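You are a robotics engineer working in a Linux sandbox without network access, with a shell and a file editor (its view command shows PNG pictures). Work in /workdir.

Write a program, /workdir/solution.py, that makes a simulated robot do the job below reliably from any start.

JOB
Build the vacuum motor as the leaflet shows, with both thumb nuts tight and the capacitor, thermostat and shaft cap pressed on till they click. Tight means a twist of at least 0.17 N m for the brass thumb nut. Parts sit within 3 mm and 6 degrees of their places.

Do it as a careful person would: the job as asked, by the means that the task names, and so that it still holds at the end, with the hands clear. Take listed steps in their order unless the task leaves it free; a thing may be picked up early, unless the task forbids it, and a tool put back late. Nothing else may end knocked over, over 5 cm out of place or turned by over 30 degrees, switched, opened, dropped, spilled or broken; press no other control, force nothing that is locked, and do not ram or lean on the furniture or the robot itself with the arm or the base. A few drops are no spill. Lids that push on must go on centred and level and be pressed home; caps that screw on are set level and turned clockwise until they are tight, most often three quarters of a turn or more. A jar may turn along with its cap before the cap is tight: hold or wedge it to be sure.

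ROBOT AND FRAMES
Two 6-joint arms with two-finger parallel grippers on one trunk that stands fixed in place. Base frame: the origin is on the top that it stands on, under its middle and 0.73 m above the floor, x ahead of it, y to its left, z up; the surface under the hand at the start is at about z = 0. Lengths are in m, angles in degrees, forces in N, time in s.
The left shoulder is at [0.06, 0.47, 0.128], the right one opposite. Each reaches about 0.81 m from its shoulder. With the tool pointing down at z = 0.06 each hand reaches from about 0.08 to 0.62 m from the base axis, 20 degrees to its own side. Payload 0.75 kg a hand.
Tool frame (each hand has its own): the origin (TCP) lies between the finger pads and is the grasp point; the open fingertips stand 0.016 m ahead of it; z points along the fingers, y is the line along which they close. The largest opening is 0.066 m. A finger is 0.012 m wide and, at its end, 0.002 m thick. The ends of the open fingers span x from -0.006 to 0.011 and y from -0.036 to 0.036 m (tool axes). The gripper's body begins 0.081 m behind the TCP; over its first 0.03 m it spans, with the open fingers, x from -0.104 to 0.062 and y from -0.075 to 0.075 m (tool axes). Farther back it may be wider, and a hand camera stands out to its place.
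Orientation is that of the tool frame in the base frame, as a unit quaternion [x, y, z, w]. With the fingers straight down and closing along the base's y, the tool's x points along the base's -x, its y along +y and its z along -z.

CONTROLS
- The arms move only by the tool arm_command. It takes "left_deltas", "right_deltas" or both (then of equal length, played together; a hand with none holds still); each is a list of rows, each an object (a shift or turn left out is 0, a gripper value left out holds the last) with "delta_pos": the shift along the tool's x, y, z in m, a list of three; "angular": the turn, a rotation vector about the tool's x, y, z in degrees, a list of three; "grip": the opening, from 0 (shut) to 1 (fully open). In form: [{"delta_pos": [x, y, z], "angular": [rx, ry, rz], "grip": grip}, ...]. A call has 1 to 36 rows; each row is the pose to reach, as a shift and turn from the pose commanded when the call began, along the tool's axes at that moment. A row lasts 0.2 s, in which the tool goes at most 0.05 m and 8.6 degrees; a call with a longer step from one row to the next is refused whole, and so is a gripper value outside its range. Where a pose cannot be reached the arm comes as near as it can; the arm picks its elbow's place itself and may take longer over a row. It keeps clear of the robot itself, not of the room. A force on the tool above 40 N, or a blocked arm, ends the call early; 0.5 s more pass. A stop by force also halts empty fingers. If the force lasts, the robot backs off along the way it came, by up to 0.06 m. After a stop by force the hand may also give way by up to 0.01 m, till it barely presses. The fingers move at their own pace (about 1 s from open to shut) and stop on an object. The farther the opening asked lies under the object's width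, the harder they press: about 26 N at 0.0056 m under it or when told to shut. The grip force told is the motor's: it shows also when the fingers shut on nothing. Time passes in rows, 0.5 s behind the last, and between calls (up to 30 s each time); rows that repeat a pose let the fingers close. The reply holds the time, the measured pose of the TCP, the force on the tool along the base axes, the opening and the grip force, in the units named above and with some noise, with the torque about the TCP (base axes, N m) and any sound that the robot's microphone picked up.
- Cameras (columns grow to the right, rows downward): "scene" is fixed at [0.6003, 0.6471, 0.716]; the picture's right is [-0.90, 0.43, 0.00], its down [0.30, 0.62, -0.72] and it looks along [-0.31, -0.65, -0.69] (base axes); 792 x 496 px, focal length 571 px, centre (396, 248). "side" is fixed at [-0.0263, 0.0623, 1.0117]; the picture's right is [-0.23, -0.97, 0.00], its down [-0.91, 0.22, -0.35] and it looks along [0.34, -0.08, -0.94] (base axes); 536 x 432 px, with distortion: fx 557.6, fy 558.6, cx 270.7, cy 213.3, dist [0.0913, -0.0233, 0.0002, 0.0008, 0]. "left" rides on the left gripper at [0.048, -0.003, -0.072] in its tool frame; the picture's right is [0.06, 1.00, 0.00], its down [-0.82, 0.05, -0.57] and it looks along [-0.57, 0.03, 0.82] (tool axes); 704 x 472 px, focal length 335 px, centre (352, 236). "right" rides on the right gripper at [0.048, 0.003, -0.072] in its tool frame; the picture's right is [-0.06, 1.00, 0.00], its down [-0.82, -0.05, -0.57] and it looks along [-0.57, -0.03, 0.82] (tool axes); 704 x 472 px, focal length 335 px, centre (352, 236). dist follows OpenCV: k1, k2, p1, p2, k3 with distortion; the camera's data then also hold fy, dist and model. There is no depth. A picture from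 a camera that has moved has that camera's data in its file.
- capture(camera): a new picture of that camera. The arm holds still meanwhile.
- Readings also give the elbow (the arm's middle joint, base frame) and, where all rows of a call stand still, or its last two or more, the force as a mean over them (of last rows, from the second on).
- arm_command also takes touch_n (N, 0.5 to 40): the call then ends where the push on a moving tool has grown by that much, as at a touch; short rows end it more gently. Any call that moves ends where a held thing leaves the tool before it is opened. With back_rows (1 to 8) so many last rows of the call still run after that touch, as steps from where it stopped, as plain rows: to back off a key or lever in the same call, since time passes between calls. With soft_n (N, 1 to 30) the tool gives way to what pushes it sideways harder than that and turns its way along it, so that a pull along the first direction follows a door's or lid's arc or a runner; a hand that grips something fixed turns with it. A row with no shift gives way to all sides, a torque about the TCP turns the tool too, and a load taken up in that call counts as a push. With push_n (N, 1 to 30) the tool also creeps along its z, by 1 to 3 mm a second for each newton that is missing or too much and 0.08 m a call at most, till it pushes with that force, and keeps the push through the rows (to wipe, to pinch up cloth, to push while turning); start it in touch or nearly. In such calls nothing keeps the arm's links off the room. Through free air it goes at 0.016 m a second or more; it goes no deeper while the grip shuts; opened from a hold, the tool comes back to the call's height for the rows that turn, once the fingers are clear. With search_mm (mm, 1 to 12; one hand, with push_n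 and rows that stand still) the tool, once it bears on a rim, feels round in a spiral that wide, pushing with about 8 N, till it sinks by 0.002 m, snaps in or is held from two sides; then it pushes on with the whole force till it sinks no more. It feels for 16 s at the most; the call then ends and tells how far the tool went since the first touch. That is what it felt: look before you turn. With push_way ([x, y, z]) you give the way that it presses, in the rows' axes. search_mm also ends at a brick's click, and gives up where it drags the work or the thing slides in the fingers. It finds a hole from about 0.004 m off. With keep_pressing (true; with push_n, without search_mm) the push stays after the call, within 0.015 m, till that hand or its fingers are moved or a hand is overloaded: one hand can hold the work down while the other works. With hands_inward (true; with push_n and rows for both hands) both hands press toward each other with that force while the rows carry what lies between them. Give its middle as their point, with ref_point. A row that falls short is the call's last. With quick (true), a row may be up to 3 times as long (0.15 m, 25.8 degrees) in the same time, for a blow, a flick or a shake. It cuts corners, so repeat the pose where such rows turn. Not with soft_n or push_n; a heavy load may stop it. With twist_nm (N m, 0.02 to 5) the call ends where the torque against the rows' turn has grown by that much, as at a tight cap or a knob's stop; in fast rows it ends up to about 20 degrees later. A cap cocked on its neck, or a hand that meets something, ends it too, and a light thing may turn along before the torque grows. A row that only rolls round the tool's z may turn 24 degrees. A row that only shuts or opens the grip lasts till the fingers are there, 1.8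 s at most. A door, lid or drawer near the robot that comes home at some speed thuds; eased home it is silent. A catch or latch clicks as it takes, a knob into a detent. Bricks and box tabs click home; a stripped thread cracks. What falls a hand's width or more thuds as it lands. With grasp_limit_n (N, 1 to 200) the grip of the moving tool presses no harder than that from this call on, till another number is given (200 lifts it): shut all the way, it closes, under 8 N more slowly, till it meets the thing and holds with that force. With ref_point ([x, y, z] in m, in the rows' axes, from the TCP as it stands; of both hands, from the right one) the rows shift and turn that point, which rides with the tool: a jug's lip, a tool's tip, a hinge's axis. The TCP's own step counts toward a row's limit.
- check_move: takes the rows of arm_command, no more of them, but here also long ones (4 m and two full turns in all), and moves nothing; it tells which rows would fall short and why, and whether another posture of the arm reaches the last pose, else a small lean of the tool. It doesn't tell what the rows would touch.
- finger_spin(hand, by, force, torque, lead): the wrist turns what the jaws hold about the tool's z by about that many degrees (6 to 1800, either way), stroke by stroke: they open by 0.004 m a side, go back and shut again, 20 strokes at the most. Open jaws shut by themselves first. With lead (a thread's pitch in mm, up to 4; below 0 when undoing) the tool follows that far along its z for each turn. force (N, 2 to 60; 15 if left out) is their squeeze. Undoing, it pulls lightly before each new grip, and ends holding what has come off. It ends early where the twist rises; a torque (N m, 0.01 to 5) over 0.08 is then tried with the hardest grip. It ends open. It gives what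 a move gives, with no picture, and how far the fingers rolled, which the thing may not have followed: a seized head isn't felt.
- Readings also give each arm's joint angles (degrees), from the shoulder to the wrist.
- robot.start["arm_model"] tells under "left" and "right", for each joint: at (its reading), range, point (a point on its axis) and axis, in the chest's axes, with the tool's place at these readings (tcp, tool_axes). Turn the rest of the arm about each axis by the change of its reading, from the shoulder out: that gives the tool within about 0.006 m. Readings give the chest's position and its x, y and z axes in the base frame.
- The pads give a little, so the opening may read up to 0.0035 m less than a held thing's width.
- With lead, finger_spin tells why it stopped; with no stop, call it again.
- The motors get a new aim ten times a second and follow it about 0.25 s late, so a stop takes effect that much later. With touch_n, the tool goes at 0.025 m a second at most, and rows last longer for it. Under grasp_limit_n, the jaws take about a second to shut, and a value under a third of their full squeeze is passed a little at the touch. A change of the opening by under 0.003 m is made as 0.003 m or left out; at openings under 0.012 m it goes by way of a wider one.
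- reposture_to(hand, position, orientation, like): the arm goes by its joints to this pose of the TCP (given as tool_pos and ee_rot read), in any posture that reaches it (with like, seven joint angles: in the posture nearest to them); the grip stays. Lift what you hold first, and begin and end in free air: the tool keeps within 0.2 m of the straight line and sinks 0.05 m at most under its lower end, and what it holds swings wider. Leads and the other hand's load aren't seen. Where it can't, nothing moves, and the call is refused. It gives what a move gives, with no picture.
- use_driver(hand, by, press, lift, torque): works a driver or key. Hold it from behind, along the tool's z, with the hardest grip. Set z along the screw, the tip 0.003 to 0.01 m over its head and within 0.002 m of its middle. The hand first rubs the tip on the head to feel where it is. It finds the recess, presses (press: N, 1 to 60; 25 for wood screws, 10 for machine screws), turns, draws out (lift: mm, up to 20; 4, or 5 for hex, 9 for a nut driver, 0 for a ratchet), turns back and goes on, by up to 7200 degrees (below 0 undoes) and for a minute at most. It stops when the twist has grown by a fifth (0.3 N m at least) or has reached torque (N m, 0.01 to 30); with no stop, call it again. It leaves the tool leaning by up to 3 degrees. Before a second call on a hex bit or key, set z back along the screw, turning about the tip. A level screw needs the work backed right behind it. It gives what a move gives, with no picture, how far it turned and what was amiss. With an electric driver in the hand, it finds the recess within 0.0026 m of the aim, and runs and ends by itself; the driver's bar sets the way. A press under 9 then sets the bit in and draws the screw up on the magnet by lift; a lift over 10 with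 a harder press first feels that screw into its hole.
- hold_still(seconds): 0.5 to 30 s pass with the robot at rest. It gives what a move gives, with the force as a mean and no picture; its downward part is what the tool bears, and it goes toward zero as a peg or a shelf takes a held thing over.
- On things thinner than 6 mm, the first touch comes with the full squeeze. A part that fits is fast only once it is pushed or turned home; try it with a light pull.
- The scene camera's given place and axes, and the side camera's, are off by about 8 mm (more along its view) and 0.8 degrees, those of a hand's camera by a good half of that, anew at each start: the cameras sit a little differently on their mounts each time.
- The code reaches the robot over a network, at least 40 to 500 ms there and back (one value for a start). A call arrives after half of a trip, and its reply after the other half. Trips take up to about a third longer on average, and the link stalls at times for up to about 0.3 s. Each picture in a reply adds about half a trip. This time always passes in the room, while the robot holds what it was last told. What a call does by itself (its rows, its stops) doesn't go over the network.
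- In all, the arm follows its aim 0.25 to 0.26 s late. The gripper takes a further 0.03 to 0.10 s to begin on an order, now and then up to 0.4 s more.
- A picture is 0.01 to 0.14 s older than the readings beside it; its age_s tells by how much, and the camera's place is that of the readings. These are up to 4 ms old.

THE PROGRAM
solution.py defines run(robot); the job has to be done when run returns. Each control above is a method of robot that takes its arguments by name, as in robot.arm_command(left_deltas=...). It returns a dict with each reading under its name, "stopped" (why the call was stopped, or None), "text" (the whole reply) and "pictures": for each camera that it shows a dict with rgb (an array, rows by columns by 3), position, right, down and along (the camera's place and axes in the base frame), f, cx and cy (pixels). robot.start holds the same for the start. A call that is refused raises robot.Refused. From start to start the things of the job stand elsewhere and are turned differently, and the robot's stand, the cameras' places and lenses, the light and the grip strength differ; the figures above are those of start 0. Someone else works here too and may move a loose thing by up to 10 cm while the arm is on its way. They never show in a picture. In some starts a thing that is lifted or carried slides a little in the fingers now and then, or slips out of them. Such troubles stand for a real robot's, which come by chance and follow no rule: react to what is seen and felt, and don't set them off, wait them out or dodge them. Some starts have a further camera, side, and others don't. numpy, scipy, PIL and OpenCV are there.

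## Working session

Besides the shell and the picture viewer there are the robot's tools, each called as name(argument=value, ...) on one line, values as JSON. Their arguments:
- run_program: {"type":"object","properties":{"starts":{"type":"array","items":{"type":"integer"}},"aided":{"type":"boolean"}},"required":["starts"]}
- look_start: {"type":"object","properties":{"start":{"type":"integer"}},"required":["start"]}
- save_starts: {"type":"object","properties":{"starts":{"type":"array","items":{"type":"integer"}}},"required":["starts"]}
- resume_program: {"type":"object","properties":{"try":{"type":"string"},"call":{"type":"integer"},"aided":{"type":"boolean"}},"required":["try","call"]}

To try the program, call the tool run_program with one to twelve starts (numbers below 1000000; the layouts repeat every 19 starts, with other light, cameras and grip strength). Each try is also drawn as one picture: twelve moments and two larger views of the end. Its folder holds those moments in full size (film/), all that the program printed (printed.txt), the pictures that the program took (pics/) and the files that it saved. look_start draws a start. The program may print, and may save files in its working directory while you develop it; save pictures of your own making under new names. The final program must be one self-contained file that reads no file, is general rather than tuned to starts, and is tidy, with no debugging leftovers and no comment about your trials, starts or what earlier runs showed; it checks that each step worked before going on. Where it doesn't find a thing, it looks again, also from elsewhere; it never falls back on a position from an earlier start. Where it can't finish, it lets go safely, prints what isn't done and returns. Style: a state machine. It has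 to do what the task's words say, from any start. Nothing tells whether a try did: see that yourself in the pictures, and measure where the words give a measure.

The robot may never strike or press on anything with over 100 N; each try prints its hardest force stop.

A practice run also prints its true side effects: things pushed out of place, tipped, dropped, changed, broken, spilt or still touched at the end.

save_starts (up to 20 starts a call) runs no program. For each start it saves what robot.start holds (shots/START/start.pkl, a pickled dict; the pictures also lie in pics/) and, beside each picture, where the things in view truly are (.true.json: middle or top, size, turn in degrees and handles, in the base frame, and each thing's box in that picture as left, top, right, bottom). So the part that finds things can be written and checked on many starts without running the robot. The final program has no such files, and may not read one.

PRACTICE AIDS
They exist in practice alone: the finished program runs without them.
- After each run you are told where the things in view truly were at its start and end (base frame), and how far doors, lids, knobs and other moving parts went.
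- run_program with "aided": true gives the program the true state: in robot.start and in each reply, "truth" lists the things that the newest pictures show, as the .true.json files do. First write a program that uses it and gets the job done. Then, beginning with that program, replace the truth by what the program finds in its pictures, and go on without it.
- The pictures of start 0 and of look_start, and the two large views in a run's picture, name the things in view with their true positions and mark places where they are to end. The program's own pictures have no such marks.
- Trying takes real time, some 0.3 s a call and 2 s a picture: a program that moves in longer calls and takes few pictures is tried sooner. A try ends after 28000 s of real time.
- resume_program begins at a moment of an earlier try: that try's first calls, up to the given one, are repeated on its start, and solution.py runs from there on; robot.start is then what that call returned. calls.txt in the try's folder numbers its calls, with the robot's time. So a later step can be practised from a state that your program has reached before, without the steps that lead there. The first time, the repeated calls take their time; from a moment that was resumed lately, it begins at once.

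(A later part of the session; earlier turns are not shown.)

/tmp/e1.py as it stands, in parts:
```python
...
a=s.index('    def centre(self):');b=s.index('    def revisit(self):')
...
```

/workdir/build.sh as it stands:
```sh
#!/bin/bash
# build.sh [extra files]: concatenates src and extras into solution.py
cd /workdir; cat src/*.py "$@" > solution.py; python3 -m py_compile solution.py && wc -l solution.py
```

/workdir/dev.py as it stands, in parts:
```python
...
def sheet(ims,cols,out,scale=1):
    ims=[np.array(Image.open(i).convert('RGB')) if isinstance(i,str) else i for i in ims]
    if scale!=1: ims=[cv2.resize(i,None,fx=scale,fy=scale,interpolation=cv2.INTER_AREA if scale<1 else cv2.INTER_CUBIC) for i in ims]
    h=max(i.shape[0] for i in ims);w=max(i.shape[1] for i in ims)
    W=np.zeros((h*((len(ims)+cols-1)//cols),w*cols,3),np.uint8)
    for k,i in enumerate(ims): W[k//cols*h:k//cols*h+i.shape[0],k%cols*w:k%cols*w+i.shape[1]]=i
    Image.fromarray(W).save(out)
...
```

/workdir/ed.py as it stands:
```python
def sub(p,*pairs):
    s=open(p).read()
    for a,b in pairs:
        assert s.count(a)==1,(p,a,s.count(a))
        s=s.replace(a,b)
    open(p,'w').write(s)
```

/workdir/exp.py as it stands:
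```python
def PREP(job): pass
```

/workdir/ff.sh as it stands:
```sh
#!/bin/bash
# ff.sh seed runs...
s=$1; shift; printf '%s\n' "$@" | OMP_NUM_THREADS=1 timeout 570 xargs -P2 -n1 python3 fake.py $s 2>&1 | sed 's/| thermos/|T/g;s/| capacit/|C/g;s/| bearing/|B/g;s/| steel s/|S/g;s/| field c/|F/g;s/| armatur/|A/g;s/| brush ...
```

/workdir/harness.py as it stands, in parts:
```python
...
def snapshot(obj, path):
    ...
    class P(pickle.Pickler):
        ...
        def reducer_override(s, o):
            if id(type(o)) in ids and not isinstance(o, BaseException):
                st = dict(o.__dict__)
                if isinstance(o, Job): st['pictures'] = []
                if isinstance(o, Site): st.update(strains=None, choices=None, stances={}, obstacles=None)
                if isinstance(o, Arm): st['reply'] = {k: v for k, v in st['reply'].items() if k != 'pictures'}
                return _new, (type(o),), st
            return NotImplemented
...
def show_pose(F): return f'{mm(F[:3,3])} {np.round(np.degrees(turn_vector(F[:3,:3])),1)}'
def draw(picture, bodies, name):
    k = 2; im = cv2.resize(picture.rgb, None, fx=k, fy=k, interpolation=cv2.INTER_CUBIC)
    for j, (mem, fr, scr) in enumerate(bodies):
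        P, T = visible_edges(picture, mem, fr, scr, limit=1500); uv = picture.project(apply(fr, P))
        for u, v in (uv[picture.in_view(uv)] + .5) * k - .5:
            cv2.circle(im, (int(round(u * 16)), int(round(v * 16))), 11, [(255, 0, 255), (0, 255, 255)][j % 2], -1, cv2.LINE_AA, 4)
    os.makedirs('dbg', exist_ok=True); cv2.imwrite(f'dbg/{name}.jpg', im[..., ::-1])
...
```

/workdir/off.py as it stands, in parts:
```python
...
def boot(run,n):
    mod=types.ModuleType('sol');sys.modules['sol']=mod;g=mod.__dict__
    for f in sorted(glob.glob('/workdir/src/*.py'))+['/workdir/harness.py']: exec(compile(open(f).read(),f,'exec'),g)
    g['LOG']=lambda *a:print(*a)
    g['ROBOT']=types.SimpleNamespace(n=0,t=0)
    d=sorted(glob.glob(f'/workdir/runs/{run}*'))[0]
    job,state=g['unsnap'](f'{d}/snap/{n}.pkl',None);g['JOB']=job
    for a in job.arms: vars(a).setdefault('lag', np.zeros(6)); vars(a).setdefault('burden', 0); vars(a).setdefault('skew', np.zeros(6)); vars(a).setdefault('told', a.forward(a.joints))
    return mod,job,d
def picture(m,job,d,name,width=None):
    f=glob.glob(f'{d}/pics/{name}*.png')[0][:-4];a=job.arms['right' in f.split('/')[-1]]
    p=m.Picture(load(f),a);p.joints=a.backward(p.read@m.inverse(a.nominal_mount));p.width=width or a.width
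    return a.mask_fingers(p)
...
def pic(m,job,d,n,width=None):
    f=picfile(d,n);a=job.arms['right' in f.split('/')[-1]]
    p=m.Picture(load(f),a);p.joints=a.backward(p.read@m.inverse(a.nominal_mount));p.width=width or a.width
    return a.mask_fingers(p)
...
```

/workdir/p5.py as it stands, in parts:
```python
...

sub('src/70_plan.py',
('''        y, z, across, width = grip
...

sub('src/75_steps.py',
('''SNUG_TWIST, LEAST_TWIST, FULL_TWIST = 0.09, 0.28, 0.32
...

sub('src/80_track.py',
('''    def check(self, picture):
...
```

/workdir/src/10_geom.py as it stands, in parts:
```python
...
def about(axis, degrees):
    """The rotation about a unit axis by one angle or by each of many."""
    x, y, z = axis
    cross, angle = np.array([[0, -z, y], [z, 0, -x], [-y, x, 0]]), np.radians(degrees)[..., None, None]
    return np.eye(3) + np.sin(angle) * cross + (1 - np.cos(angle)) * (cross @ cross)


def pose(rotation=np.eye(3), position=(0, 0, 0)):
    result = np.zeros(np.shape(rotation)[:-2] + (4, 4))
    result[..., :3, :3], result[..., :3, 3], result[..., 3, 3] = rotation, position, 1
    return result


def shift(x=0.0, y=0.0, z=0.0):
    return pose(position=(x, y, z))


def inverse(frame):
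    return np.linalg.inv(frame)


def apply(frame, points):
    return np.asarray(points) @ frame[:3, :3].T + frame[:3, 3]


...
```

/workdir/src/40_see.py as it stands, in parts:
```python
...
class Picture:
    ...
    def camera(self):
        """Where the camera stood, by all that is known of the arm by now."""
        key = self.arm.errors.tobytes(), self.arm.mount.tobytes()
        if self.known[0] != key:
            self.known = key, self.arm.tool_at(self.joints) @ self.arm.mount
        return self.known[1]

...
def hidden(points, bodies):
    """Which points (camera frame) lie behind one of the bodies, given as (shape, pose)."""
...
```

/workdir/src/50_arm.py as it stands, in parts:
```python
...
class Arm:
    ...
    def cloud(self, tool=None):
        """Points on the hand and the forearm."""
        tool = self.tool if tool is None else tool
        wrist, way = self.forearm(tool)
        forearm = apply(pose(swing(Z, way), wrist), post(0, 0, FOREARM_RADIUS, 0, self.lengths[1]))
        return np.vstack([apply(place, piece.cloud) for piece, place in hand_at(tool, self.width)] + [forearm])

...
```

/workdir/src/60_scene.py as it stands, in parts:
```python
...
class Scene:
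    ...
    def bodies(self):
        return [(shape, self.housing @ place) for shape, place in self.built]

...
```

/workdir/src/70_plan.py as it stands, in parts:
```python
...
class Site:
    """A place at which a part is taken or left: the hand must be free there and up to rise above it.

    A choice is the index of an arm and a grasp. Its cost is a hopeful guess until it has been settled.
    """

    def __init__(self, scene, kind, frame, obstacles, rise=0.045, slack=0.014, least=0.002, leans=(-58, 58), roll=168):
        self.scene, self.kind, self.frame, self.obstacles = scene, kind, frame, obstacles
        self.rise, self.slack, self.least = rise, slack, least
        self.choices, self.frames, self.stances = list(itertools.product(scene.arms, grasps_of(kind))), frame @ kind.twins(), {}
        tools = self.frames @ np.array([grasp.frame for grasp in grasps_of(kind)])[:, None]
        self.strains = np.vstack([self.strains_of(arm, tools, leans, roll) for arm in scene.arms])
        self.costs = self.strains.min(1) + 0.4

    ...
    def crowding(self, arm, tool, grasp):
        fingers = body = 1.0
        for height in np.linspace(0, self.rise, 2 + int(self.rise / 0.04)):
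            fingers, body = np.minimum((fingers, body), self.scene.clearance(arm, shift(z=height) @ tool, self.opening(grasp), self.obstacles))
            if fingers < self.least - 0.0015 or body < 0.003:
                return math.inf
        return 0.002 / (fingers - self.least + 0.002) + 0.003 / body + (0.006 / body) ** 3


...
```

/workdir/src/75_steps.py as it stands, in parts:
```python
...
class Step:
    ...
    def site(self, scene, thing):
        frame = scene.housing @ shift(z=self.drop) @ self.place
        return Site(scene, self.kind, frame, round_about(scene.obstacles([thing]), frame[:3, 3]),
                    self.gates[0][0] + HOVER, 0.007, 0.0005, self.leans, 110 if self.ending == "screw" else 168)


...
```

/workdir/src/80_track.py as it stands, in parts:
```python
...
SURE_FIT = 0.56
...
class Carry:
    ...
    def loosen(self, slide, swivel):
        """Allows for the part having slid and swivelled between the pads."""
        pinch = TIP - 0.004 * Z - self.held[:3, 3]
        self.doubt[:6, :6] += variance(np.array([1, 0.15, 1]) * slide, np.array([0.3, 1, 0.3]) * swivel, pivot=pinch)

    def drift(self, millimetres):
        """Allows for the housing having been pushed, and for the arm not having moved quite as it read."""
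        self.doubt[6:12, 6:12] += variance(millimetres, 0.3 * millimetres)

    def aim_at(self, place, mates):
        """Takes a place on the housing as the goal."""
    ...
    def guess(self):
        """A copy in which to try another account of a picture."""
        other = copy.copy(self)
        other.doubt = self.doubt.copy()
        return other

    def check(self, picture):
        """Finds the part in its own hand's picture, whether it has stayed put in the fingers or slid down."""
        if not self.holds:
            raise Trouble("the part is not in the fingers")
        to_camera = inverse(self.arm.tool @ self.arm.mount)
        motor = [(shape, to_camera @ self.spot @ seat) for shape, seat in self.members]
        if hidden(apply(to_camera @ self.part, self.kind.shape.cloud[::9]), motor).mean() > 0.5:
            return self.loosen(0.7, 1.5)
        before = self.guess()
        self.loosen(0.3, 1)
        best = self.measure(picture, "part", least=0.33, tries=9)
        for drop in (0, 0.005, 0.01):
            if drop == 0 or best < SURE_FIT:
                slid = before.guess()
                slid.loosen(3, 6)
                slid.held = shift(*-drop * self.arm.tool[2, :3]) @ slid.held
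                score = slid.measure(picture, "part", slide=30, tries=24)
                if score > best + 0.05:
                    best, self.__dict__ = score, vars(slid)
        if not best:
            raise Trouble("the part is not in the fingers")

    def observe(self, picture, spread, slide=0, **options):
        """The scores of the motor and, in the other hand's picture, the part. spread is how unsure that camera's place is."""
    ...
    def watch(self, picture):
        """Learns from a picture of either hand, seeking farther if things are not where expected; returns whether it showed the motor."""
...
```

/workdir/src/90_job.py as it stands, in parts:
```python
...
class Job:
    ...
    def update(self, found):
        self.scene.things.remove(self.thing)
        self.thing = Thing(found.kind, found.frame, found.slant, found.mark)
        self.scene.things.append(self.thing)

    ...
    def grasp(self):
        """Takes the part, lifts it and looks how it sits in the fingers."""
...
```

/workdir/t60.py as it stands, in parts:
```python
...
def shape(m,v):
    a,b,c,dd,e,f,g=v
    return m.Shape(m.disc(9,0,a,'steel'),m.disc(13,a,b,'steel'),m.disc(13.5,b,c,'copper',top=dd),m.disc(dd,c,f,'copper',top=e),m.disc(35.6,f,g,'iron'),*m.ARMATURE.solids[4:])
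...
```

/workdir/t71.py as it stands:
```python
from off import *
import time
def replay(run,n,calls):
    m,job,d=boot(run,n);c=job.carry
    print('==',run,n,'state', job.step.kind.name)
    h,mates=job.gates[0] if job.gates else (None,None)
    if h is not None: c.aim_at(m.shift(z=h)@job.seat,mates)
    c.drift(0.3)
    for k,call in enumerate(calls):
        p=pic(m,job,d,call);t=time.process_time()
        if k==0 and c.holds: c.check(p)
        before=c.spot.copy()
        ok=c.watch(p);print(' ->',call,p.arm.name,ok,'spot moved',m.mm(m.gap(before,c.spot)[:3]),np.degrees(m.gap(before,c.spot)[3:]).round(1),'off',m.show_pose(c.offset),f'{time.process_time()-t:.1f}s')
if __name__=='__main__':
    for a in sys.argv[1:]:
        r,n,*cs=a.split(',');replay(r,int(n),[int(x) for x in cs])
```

```bash
cd /workdir; cat > t74.py <<'E'
from off import *
m,job,d=boot('042_start32',489);c=job.carry;c.aim_at(m.shift(z=job.gates[0][0])@job.seat,job.gates[0][1])
caps=[int(l.split()[0]) for l in open(d+'/calls.txt') if 'capture' in l and 489<int(l.split()[0])<528]
for call in caps:
    p=pic(m,job,d,call);p.arm.joints=p.joints
    if p.arm is c.arm:
        c.drift(.3);print('--',call)
        try: c.check(p)
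        except m.Trouble as e: print('TROUBLE',e)
    c.watch(p)
    if p.arm is not c.arm: print('   off',m.show_pose(c.offset),'held',m.show_pose(c.grasp.frame@c.held))
E
python3 t74.py 2>&1 | cut -c1-120 | head -70
```

```text
-- 490
  CHECK held [0.1 0.5 1.3] [ 0.5 -0.2 -0.1] w15.0 
    fit r n11 0.54 shown 0.27 d [ 0.3  0.3 -0.1]
    fit r n1 0.67 shown 0.43 d [-0.6  1.1 -0.4]
    fit r n11 0.53 shown 0.27 d [0.3 0.4 0. ]
    fit r n1 0.67 shown 0.43 d [-0.6  1.  -0.6]
    fit l n11 0.63 shown 0.69 d [-0.7  0.4  0.6]
    fit l n1 0.36 shown 1.00 d [ 0.1  0.2 -1.6]
    fit l n1 0.15 shown 1.00 d [ 0.7  0.5 -0.2]
    fit l n11 0.62 shown 0.68 d [-0.9  0.2  0.9]
    fit l n1 0.36 shown 1.00 d [ 0.2  0.1 -1.8]
    fit l n1 0.65 shown 1.00 d [-3.8  1.7  6.7]
  WIDE left [-5.5  3.8  0.2] [0.5 0.3 0.3]
   off [ 4.1 -6.1 15. ] [-1.3 -0.4  0.1] held [0.1 0.2 1.3] [ 0.1 -0.2 -0.1]
-- 493
    fit r n1 0.20 shown 0.76 d [ 0.  -0.2  0.2]
    fit r n1 0.44 shown 0.95 d [1.6 9.1 1.6]
    fit r n1 0.15 shown 0.79 d [ 0.1  2.6 -0.3]
    fit r n1 0.15 shown 0.78 d [ 0.1  5.5 -0.4]
  CHECK held [-0.9  5.5  9. ] [ 2.7 -1.  -2. ] w15.0 SLID
    fit r n11 0.15 shown 0.28 d [-0.5 -0.1 -0. ]
    fit r n11 0.41 shown 0.26 d [-5.9 -1.  -4. ]
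    fit r n11 0.23 shown 0.30 d [-4.7  1.  -0.2]
    fit r n11 0.39 shown 0.31 d [-0.8 -1.  -0.4]
    fit r n11 0.22 shown 0.24 d [-6.2 -8.8  1.8]
    fit l n11 0.64 shown 0.68 d [-0.7  0.4  0.3]
    fit l n1 0.35 shown 1.00 d [-0.   0.2 -1.5]
    fit l n1 0.16 shown 1.00 d [-0.5 -0.8  0.4]
    fit l n11 0.64 shown 0.68 d [-0.8  0.4  0.6]
    fit l n1 0.35 shown 1.00 d [-0.1  0.1 -1.5]
    fit l n1 0.61 shown 1.00 d [-4.9 -6.8  5.4]
  WIDE left [-1.4  4.2  8. ] [ 1.1 -0.5  0. ]
   off [ 5.5 -3.8  9.9] [-1.4 -0.4 -2.3] held [-1.   4.4  9.2] [ 0.7 -0.9 -2. ]
-- 500
    fit r n1 0.28 shown 0.91 d [-0.   0.1 -0.4]
    fit r n1 0.44 shown 0.99 d [0.5 4.7 0.3]
    fit r n1 0.40 shown 0.99 d [0.5 6.9 0.2]
    fit r n1 0.33 shown 0.93 d [ 0.2  3.5 -0.7]
  CHECK held [-1.2  6.6 13.4] [-3.4 -1.3 -1.8] w15.0 SLID
    fit r n11 0.19 shown 0.30 d [0.9 0.5 0.4]
    fit r n11 0.20 shown 0.31 d [-3.5 -2.2  0.6]
    fit r n11 0.16 shown 0.29 d [-2.7 -0.9 -2. ]
    fit r n11 0.32 shown 0.30 d [-2.5 -4.2 -3.2]
    fit r n11 0.14 shown 0.30 d [-6.6  0.8 10.4]
    fit l n11 0.64 shown 0.66 d [-0.6  0.4 -0.1]
    fit l n1 0.55 shown 1.00 d [-0.8  0.3  0.6]
    fit l n1 0.14 shown 1.00 d [ 0.1 -0.2  0.1]
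    fit l n11 0.63 shown 0.66 d [-1.  -0.1  0.7]
    fit l n1 0.56 shown 1.00 d [-0.7  0.5  0.6]
    fit l n1 0.45 shown 1.00 d [-4.2 -3.9  3.2]
   off [ 5.4 -2.9 14.8] [-8.3 -1.6 -2.5] held [-1.2  6.6 13.4] [-3.4 -1.3 -1.8]
-- 503
    fit r n1 0.20 shown 0.96 d [-0.   0.1  0.1]
    fit r n1 0.51 shown 1.00 d [-0.5  3.5 -1.1]
    fit r n1 0.47 shown 0.91 d [-0.4  7.  -2.1]
    fit r n1 0.07 shown 1.00 d [-0.1 -3.  -0.6]
  CHECK held [-0.6  7.1 17. ] [-12.9  -0.6  -2.5] w15.0 SLID
    fit r n11 0.19 shown 0.32 d [1.1 0.7 1. ]
    fit r n11 0.17 shown 0.30 d [-3.1 -1.6 -2.4]
    fit r n11 0.19 shown 0.32 d [-5.1 -1.1 -0.5]
    fit r n11 0.30 shown 0.31 d [-1.2 -7.4  1.1]
    fit r n11 0.18 shown 0.30 d [-4.3 -3.8  3.5]
    fit l n11 0.63 shown 0.65 d [-0.6  0.6 -0. ]
    fit l n1 0.55 shown 1.00 d [-0.4 -0.2  0.9]
    fit l n1 0.09 shown 1.00 d [-0.3  0.5 -0.2]
    fit l n11 0.61 shown 0.64 d [-0.8  0.6  0. ]
    fit l n1 0.55 shown 1.00 d [-0.4 -0.3  1. ]
    fit l n1 0.48 shown 1.00 d [-6.3 -7.   1.9]
   off [ 4.9 -4.6 18.5] [-17.8  -1.2  -2.6] held [-0.6  7.1 17. ] [-12.9  -0.6  -2.5]
-- 517
```

```bash
cd /workdir; rm dbg/*; cat > t74.py <<'E'
from off import *
m,job,d=boot('042_start32',489);c=job.carry;c.aim_at(m.shift(z=job.gates[0][0])@job.seat,job.gates[0][1])
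m.LOG=lambda *a:None
ims=[]
def show(p,name):
    tool=c.arm.tool;E=m.inverse(tool@c.arm.mount if p.arm is c.arm else c.eye)
    m.draw(p,[(c.members,E@c.spot,()),([(c.kind.shape,np.eye(4))],E@c.part,())],name);ims.append(np.array(Image.open(f'dbg/{name}.jpg'))[:640,300:1100].copy())
for call in (490,491,493,494):
    p=pic(m,job,d,call);p.arm.joints=p.joints
    if p.arm is c.arm: c.drift(.3);c.check(p)
    if call==491:
        keep=c.guess();c.observe(p,4,tries=9);show(p,'n');c.__dict__=vars(keep)
    c.watch(p);show(p,str(call))
sheet(ims,3,'v/a.png',.8)
E
python3 t74.py 2>&1 | cut -c1-120 | head -70
```

```text
(no output)
```

View /workdir/v/a.png

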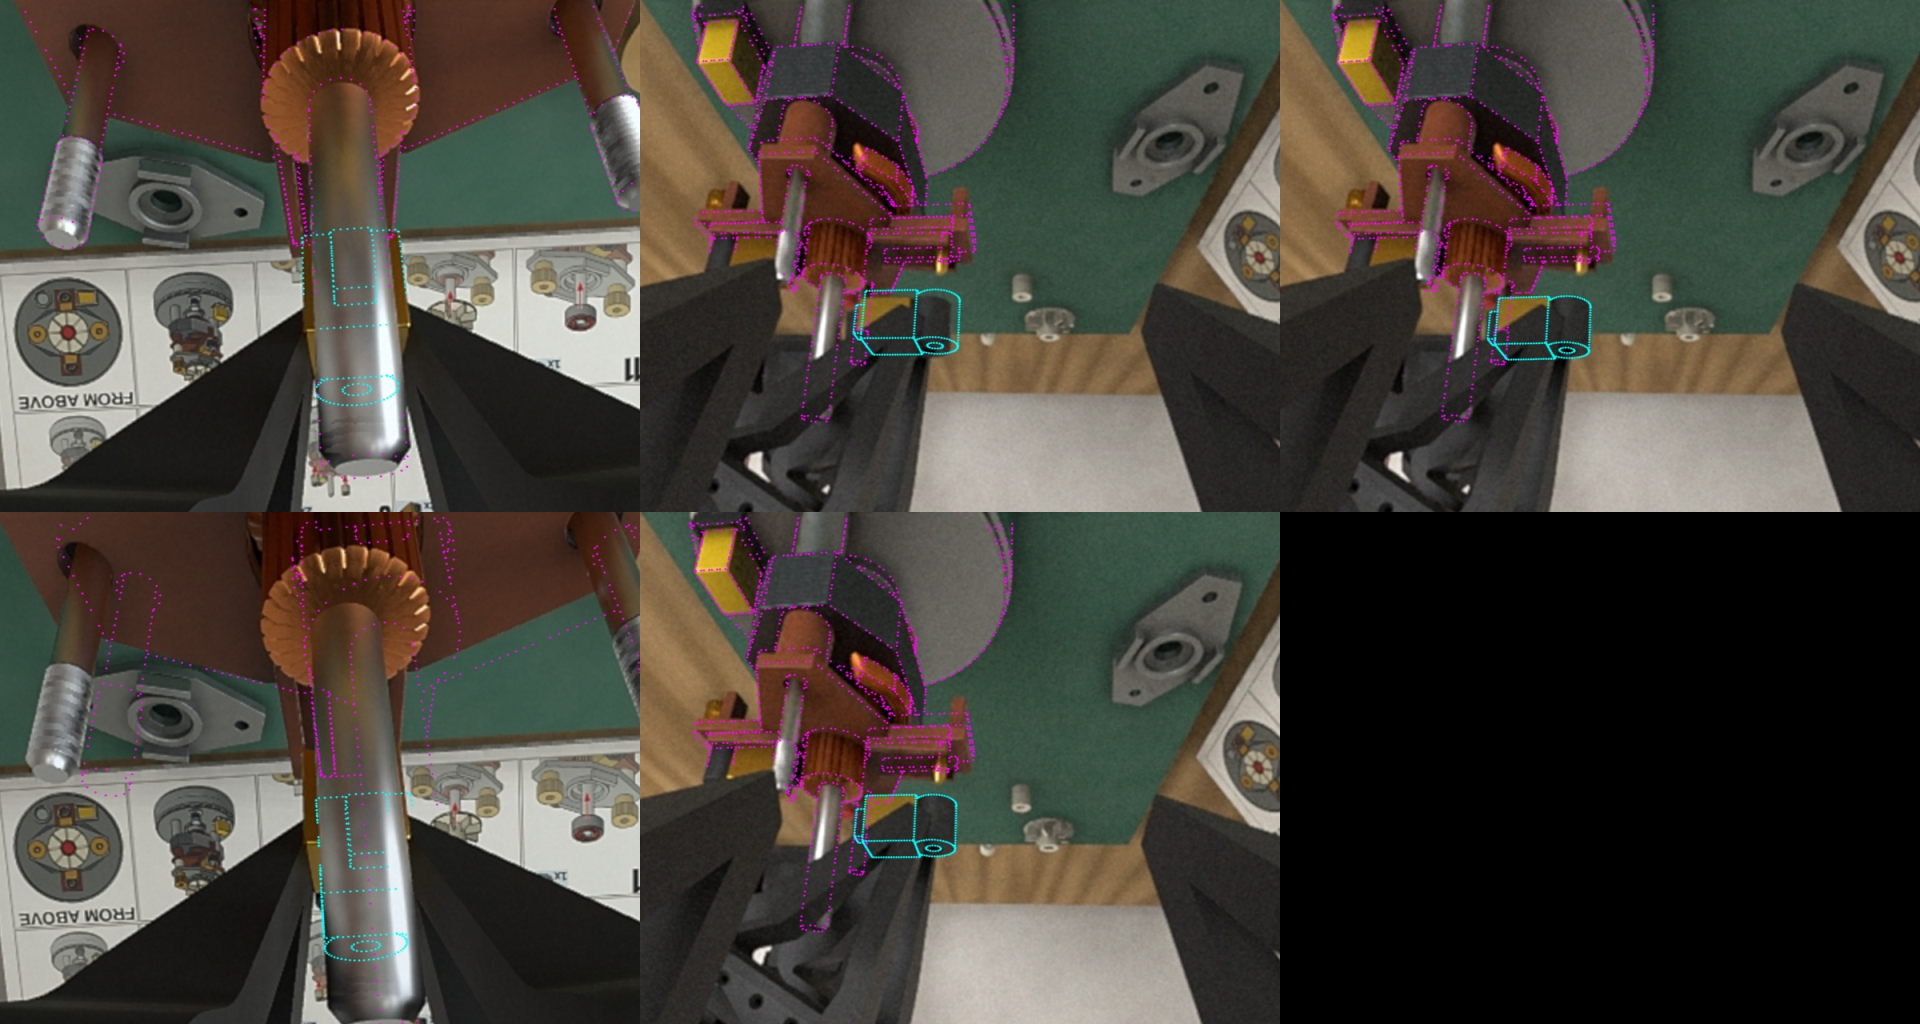

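```bash
cd /workdir; python3 - <<'E'
from ed import sub
sub('src/80_track.py',('''        before = self.guess()
        scores = self.observe(picture, 4, tries=9)
        for yaw in (0, -7, 7, -14):
            if min(scores) < SURE_FIT and (yaw == 0 or picture.arm is self.arm and scores[0] < 0.5):
                lost = before.guess()
                lost.spot = lost.spot @ pose(about(Z, yaw))
                lost.drift(7)
                others''','''        before, own = self.guess(), picture.arm is self.arm
        scores = self.observe(picture, 4, tries=9)
        for yaw in (0, -7, 7, -14) if own else (0,):
            if min(scores) < (0.5 if yaw else SURE_FIT):
                lost = before.guess()
                if own:
                    lost.spot = lost.spot @ pose(about(Z, yaw))
                    lost.drift(7)
                else:
                    lost.loosen(1, 1)
                    lost.doubt[:12, :12] *= 12
                others'''))
sub('src/70_plan.py',('''    A choice is the index of an arm and a grasp. Its cost is a hopeful guess until it has been settled.
''','''    A choice is the index of an arm and a grasp. Its cost is a hopeful guess until it has been settled.
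    screens are (shape, pose) bodies that had better not hide the part from the hand's camera.
'''),('leans=(-58, 58), roll=168):','leans=(-58, 58), roll=168, screens=()):'),
('self.rise, self.slack, self.least = rise, slack, least','self.rise, self.slack, self.least, self.screens = rise, slack, least, screens'),
('''        return 0.002 / (fingers - self.least + 0.002) + 0.003 / body + (0.006 / body) ** 3''',
'''        to_camera = inverse(shift(z=self.rise - 0.01) @ tool @ arm.mount)
        part = apply(inverse(grasp.frame @ arm.mount), self.kind.shape.cloud[::40])
        covered = hidden(part, [(shape, to_camera @ frame) for shape, frame in self.screens]).mean()
        return 0.002 / (fingers - self.least + 0.002) + 0.003 / body + (0.006 / body) ** 3 + 1.5 * covered'''))
sub('src/75_steps.py',('''110 if self.ending == "screw" else 168)''','''110 if self.ending == "screw" else 168, scene.bodies())'''))
sub('harness.py',("st.update(strains=None, choices=None, stances={}, obstacles=None)","st.update(strains=None, choices=None, stances={}, obstacles=None, screens=())"))
E
cat > t74.py <<'E'
from off import *
m,job,d=boot('042_start32',489);c=job.carry;c.aim_at(m.shift(z=job.gates[0][0])@job.seat,job.gates[0][1])
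caps=[int(l.split()[0]) for l in open(d+'/calls.txt') if 'capture' in l and 489<int(l.split()[0])<505]
for call in caps:
    p=pic(m,job,d,call);p.arm.joints=p.joints
    if p.arm is c.arm:
        c.drift(.3);print('--',call)
        try: c.check(p)
        except m.Trouble as e: print('TROUBLE',e)
    c.watch(p)
    if p.arm is not c.arm: print('   off',m.show_pose(c.offset),'held',m.show_pose(c.grasp.frame@c.held))
E
python3 t74.py 2>&1 | cut -c1-120 | head -70; python3 t71.py 042_start22,211,212,213 042_start29,203,204,205 042_start36,297,298,299 | grep -v fit; grep -n "cloud" src/20_shape.py
```

```text
-- 490
  CHECK held [0.1 0.5 1.3] [ 0.5 -0.2 -0.1] w15.0 
    fit r n11 0.54 shown 0.27 d [ 0.3  0.3 -0.1]
    fit r n1 0.67 shown 0.43 d [-0.6  1.1 -0.4]
    fit r n11 0.53 shown 0.27 d [0.3 0.4 0. ]
    fit r n1 0.67 shown 0.43 d [-0.6  1.  -0.6]
    fit l n11 0.63 shown 0.69 d [-0.7  0.4  0.6]
    fit l n1 0.36 shown 1.00 d [ 0.1  0.2 -1.6]
    fit l n1 0.15 shown 1.00 d [ 0.7  0.5 -0.2]
    fit l n11 0.62 shown 0.69 d [-0.8  0.3  0.9]
    fit l n1 0.35 shown 1.00 d [ 0.2  0.3 -2.4]
    fit l n1 0.61 shown 1.00 d [-3.4  2.1  1.1]
  WIDE left [-0.2  0.5 -0.3] [0.2 0.1 0.1]
   off [-0.9 -5.4 17.3] [-2.1 -0.6 -0.1] held [ 0.4 -2.3  3.1] [-1.  -0.5 -0.5]
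-- 493
  CHECK held [ 0.4 -2.3  3.1] [-1.  -0.5 -0.5] w15.0 
    fit r n11 0.52 shown 0.27 d [ 0.1 -0.1 -0.6]
    fit r n1 0.66 shown 0.42 d [-0.1  0.6 -0.9]
    fit r n11 0.53 shown 0.26 d [-0.4 -0.4 -0.7]
    fit r n1 0.60 shown 0.42 d [0.1 0.4 0.1]
    fit l n11 0.63 shown 0.67 d [-0.6  0.5  0.3]
    fit l n1 0.36 shown 1.00 d [-0.   0.1 -0.6]
    fit l n1 0.62 shown 1.00 d [-0.2 -0.3  1.2]
   off [ 0.1 -3.3 12.2] [-2.  -0.9 -0.5] held [ 0.6 -3.   3.3] [-1.3 -0.9 -0.4]
-- 500
  CHECK held [ 0.6 -3.   3.3] [-1.3 -0.9 -0.4] w15.0 
    fit r n11 0.50 shown 0.29 d [ 0.   0.  -0.1]
    fit r n1 0.60 shown 0.45 d [-0.1  0.2 -2.9]
    fit r n11 0.53 shown 0.29 d [-0.4 -0.1  0.3]
    fit r n1 0.47 shown 0.42 d [0.1 0.1 0. ]
    fit r n11 0.23 shown 0.31 d [-2.4  5.2 -5.6]
    fit r n11 0.31 shown 0.33 d [4.  1.7 1.9]
    fit r n11 0.25 shown 0.24 d [-3.9 -6.7  1.2]
    fit l n11 0.63 shown 0.66 d [-0.8  0.4  0.1]
    fit l n1 0.56 shown 1.00 d [-0.7  0.2  0.8]
    fit l n1 0.35 shown 1.00 d [ 0.  -0.5  0.5]
    fit l n11 0.64 shown 0.65 d [-0.9  0.6  0. ]
    fit l n1 0.56 shown 1.00 d [-0.6  0.1  0.7]
    fit l n1 0.63 shown 1.00 d [-1.7 -1.3  2.6]
  WIDE left [-0.  -0.   0.2] [ 0.2  0.1 -0. ]
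   off [ 1.6 -7.1 12.2] [-13.9   2.9  -1. ] held [ 1.8 -4.8  1.8] [-10.4   3.4  -0.5]
-- 503
  CHECK held [ 1.8 -4.8  1.8] [-10.4   3.4  -0.5] w15.0 
    fit r n11 0.50 shown 0.31 d [-0.1 -0.2  0.1]
    fit r n1 0.65 shown 0.48 d [ 0.1 -0.3 -1.3]
    fit r n11 0.50 shown 0.31 d [-0.3  0.1  0.3]
    fit r n1 0.62 shown 0.46 d [ 0.  -0.2 -1.9]
    fit l n11 0.63 shown 0.66 d [-0.7  0.4 -0.1]
    fit l n1 0.55 shown 1.00 d [-0.4 -0.   1.1]
    fit l n1 0.68 shown 1.00 d [-0.1 -0.2  1.7]
   off [  1.6 -10.1  11.9] [-14.2   2.7  -1. ] held [ 2.9 -5.1  0.9] [-11.4   3.6  -0.7]
== 042_start22 211 state steel spacer
  CHECK held [ 1.4  0.1 -0.6] [ 0.1  0.2 -0. ] w14.7 
  WIDE left [-5.5  3.2 -0.3] [ 0.1  0.9 -2.2]
 -> 212 left True spot moved [-1.   6.3 -0.3] [ 0.7  0.5 -2.2] off [ 5.1 -2.6 19. ] [-0.1 -0.9  2.5] 1.0s
  WIDE right [-1.3  0.7  0.8] [-0.1 -0.4 -0.6]
 -> 213 right True spot moved [-0.2  1.4  0.9] [-0.3 -0.2 -0.6] off [ 6.7 -3.1 18.1] [-0.  -0.5  2.9] 1.0s
== 042_start29 203 state steel spacer
  CHECK held [-0.3  0.2 -0.5] [ 0.4  1.3 -0. ] w14.7 
  WIDE left [-2.6  4.2 -1.4] [ 0.   0.6 -0.1]
 -> 204 left True spot moved [ 2.2  4.4 -1.4] [ 0.5  0.3 -0.1] off [ 3.2 -3.9 20.2] [ 0.1 -0.5  0.3] 1.0s
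  WIDE right [-0.9 -0.4  2. ] [0.4 0.6 0.4]
 -> 205 right True spot moved [-0.8  0.6  2. ] [ 0.7 -0.   0.4] off [ 4.1 -3.1 17.8] [ 0.  -0.7 -0.4] 1.0s
== 042_start36 297 state steel spacer
  CHECK held [-0.9  0.2  2.8] [ 0.1 -0.9 -0. ] w14.8 
  WIDE left [14.4 -7.5 -0.8] [-0.3 -0.1  0.2]
 -> 298 left True spot moved [  0.7 -16.2  -0.8] [-0.3  0.2  0.2] off [-13.5   9.1  18.6] [ 0.3  0.1 -0.6] 0.9s
  WIDE right [ 0.3  0.9 -1. ] [-0.5 -0.6 -1.3]
 -> 299 right True spot moved [ 0.9  0.1 -1. ] [-0.8  0.2 -1.3] off [-14.    7.7  19.7] [0.9 0.7 0.7] 1.0s
111:        self.cloud = skin[np.unique(np.round(skin / (2 * self.step)), axis=0, return_index=True)[1]]
218:        self.cloud = np.vstack([points, grid.T[abs(self.distances(grid) + 0.004) < 0.006]])
```

```bash
cd /workdir; ./ff.sh 1 042_start32 042_start22; ./build.sh harness.py exp.py
```

```text
042_start22 1 cpu27 sim1141 |T l-45 l10* |C l50 l10* |B l40* |S l30* |S l30* |F l5* |A l45* |P l10* |b l0* |b r10 l10* |n r40* |n r20* |E r40* |N r10 l5* sweep99 |N r140 r60 l5* sweep57 |B l30* |f r45* |c r30*
042_start32 1 cpu45 sim1148 |T l90 l-45 l10* |C l50 l10* |B l40* |S l30* |S l30* |F l5* |A l-80 l40* |P l10* |b r10* |b r-20* |n r20* |n r50* |E r20* |N r10 l10* sweep99 |N r140 r50 r5* sweep96 |B l20* |f r20* |c r20*
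2547 solution.py
```

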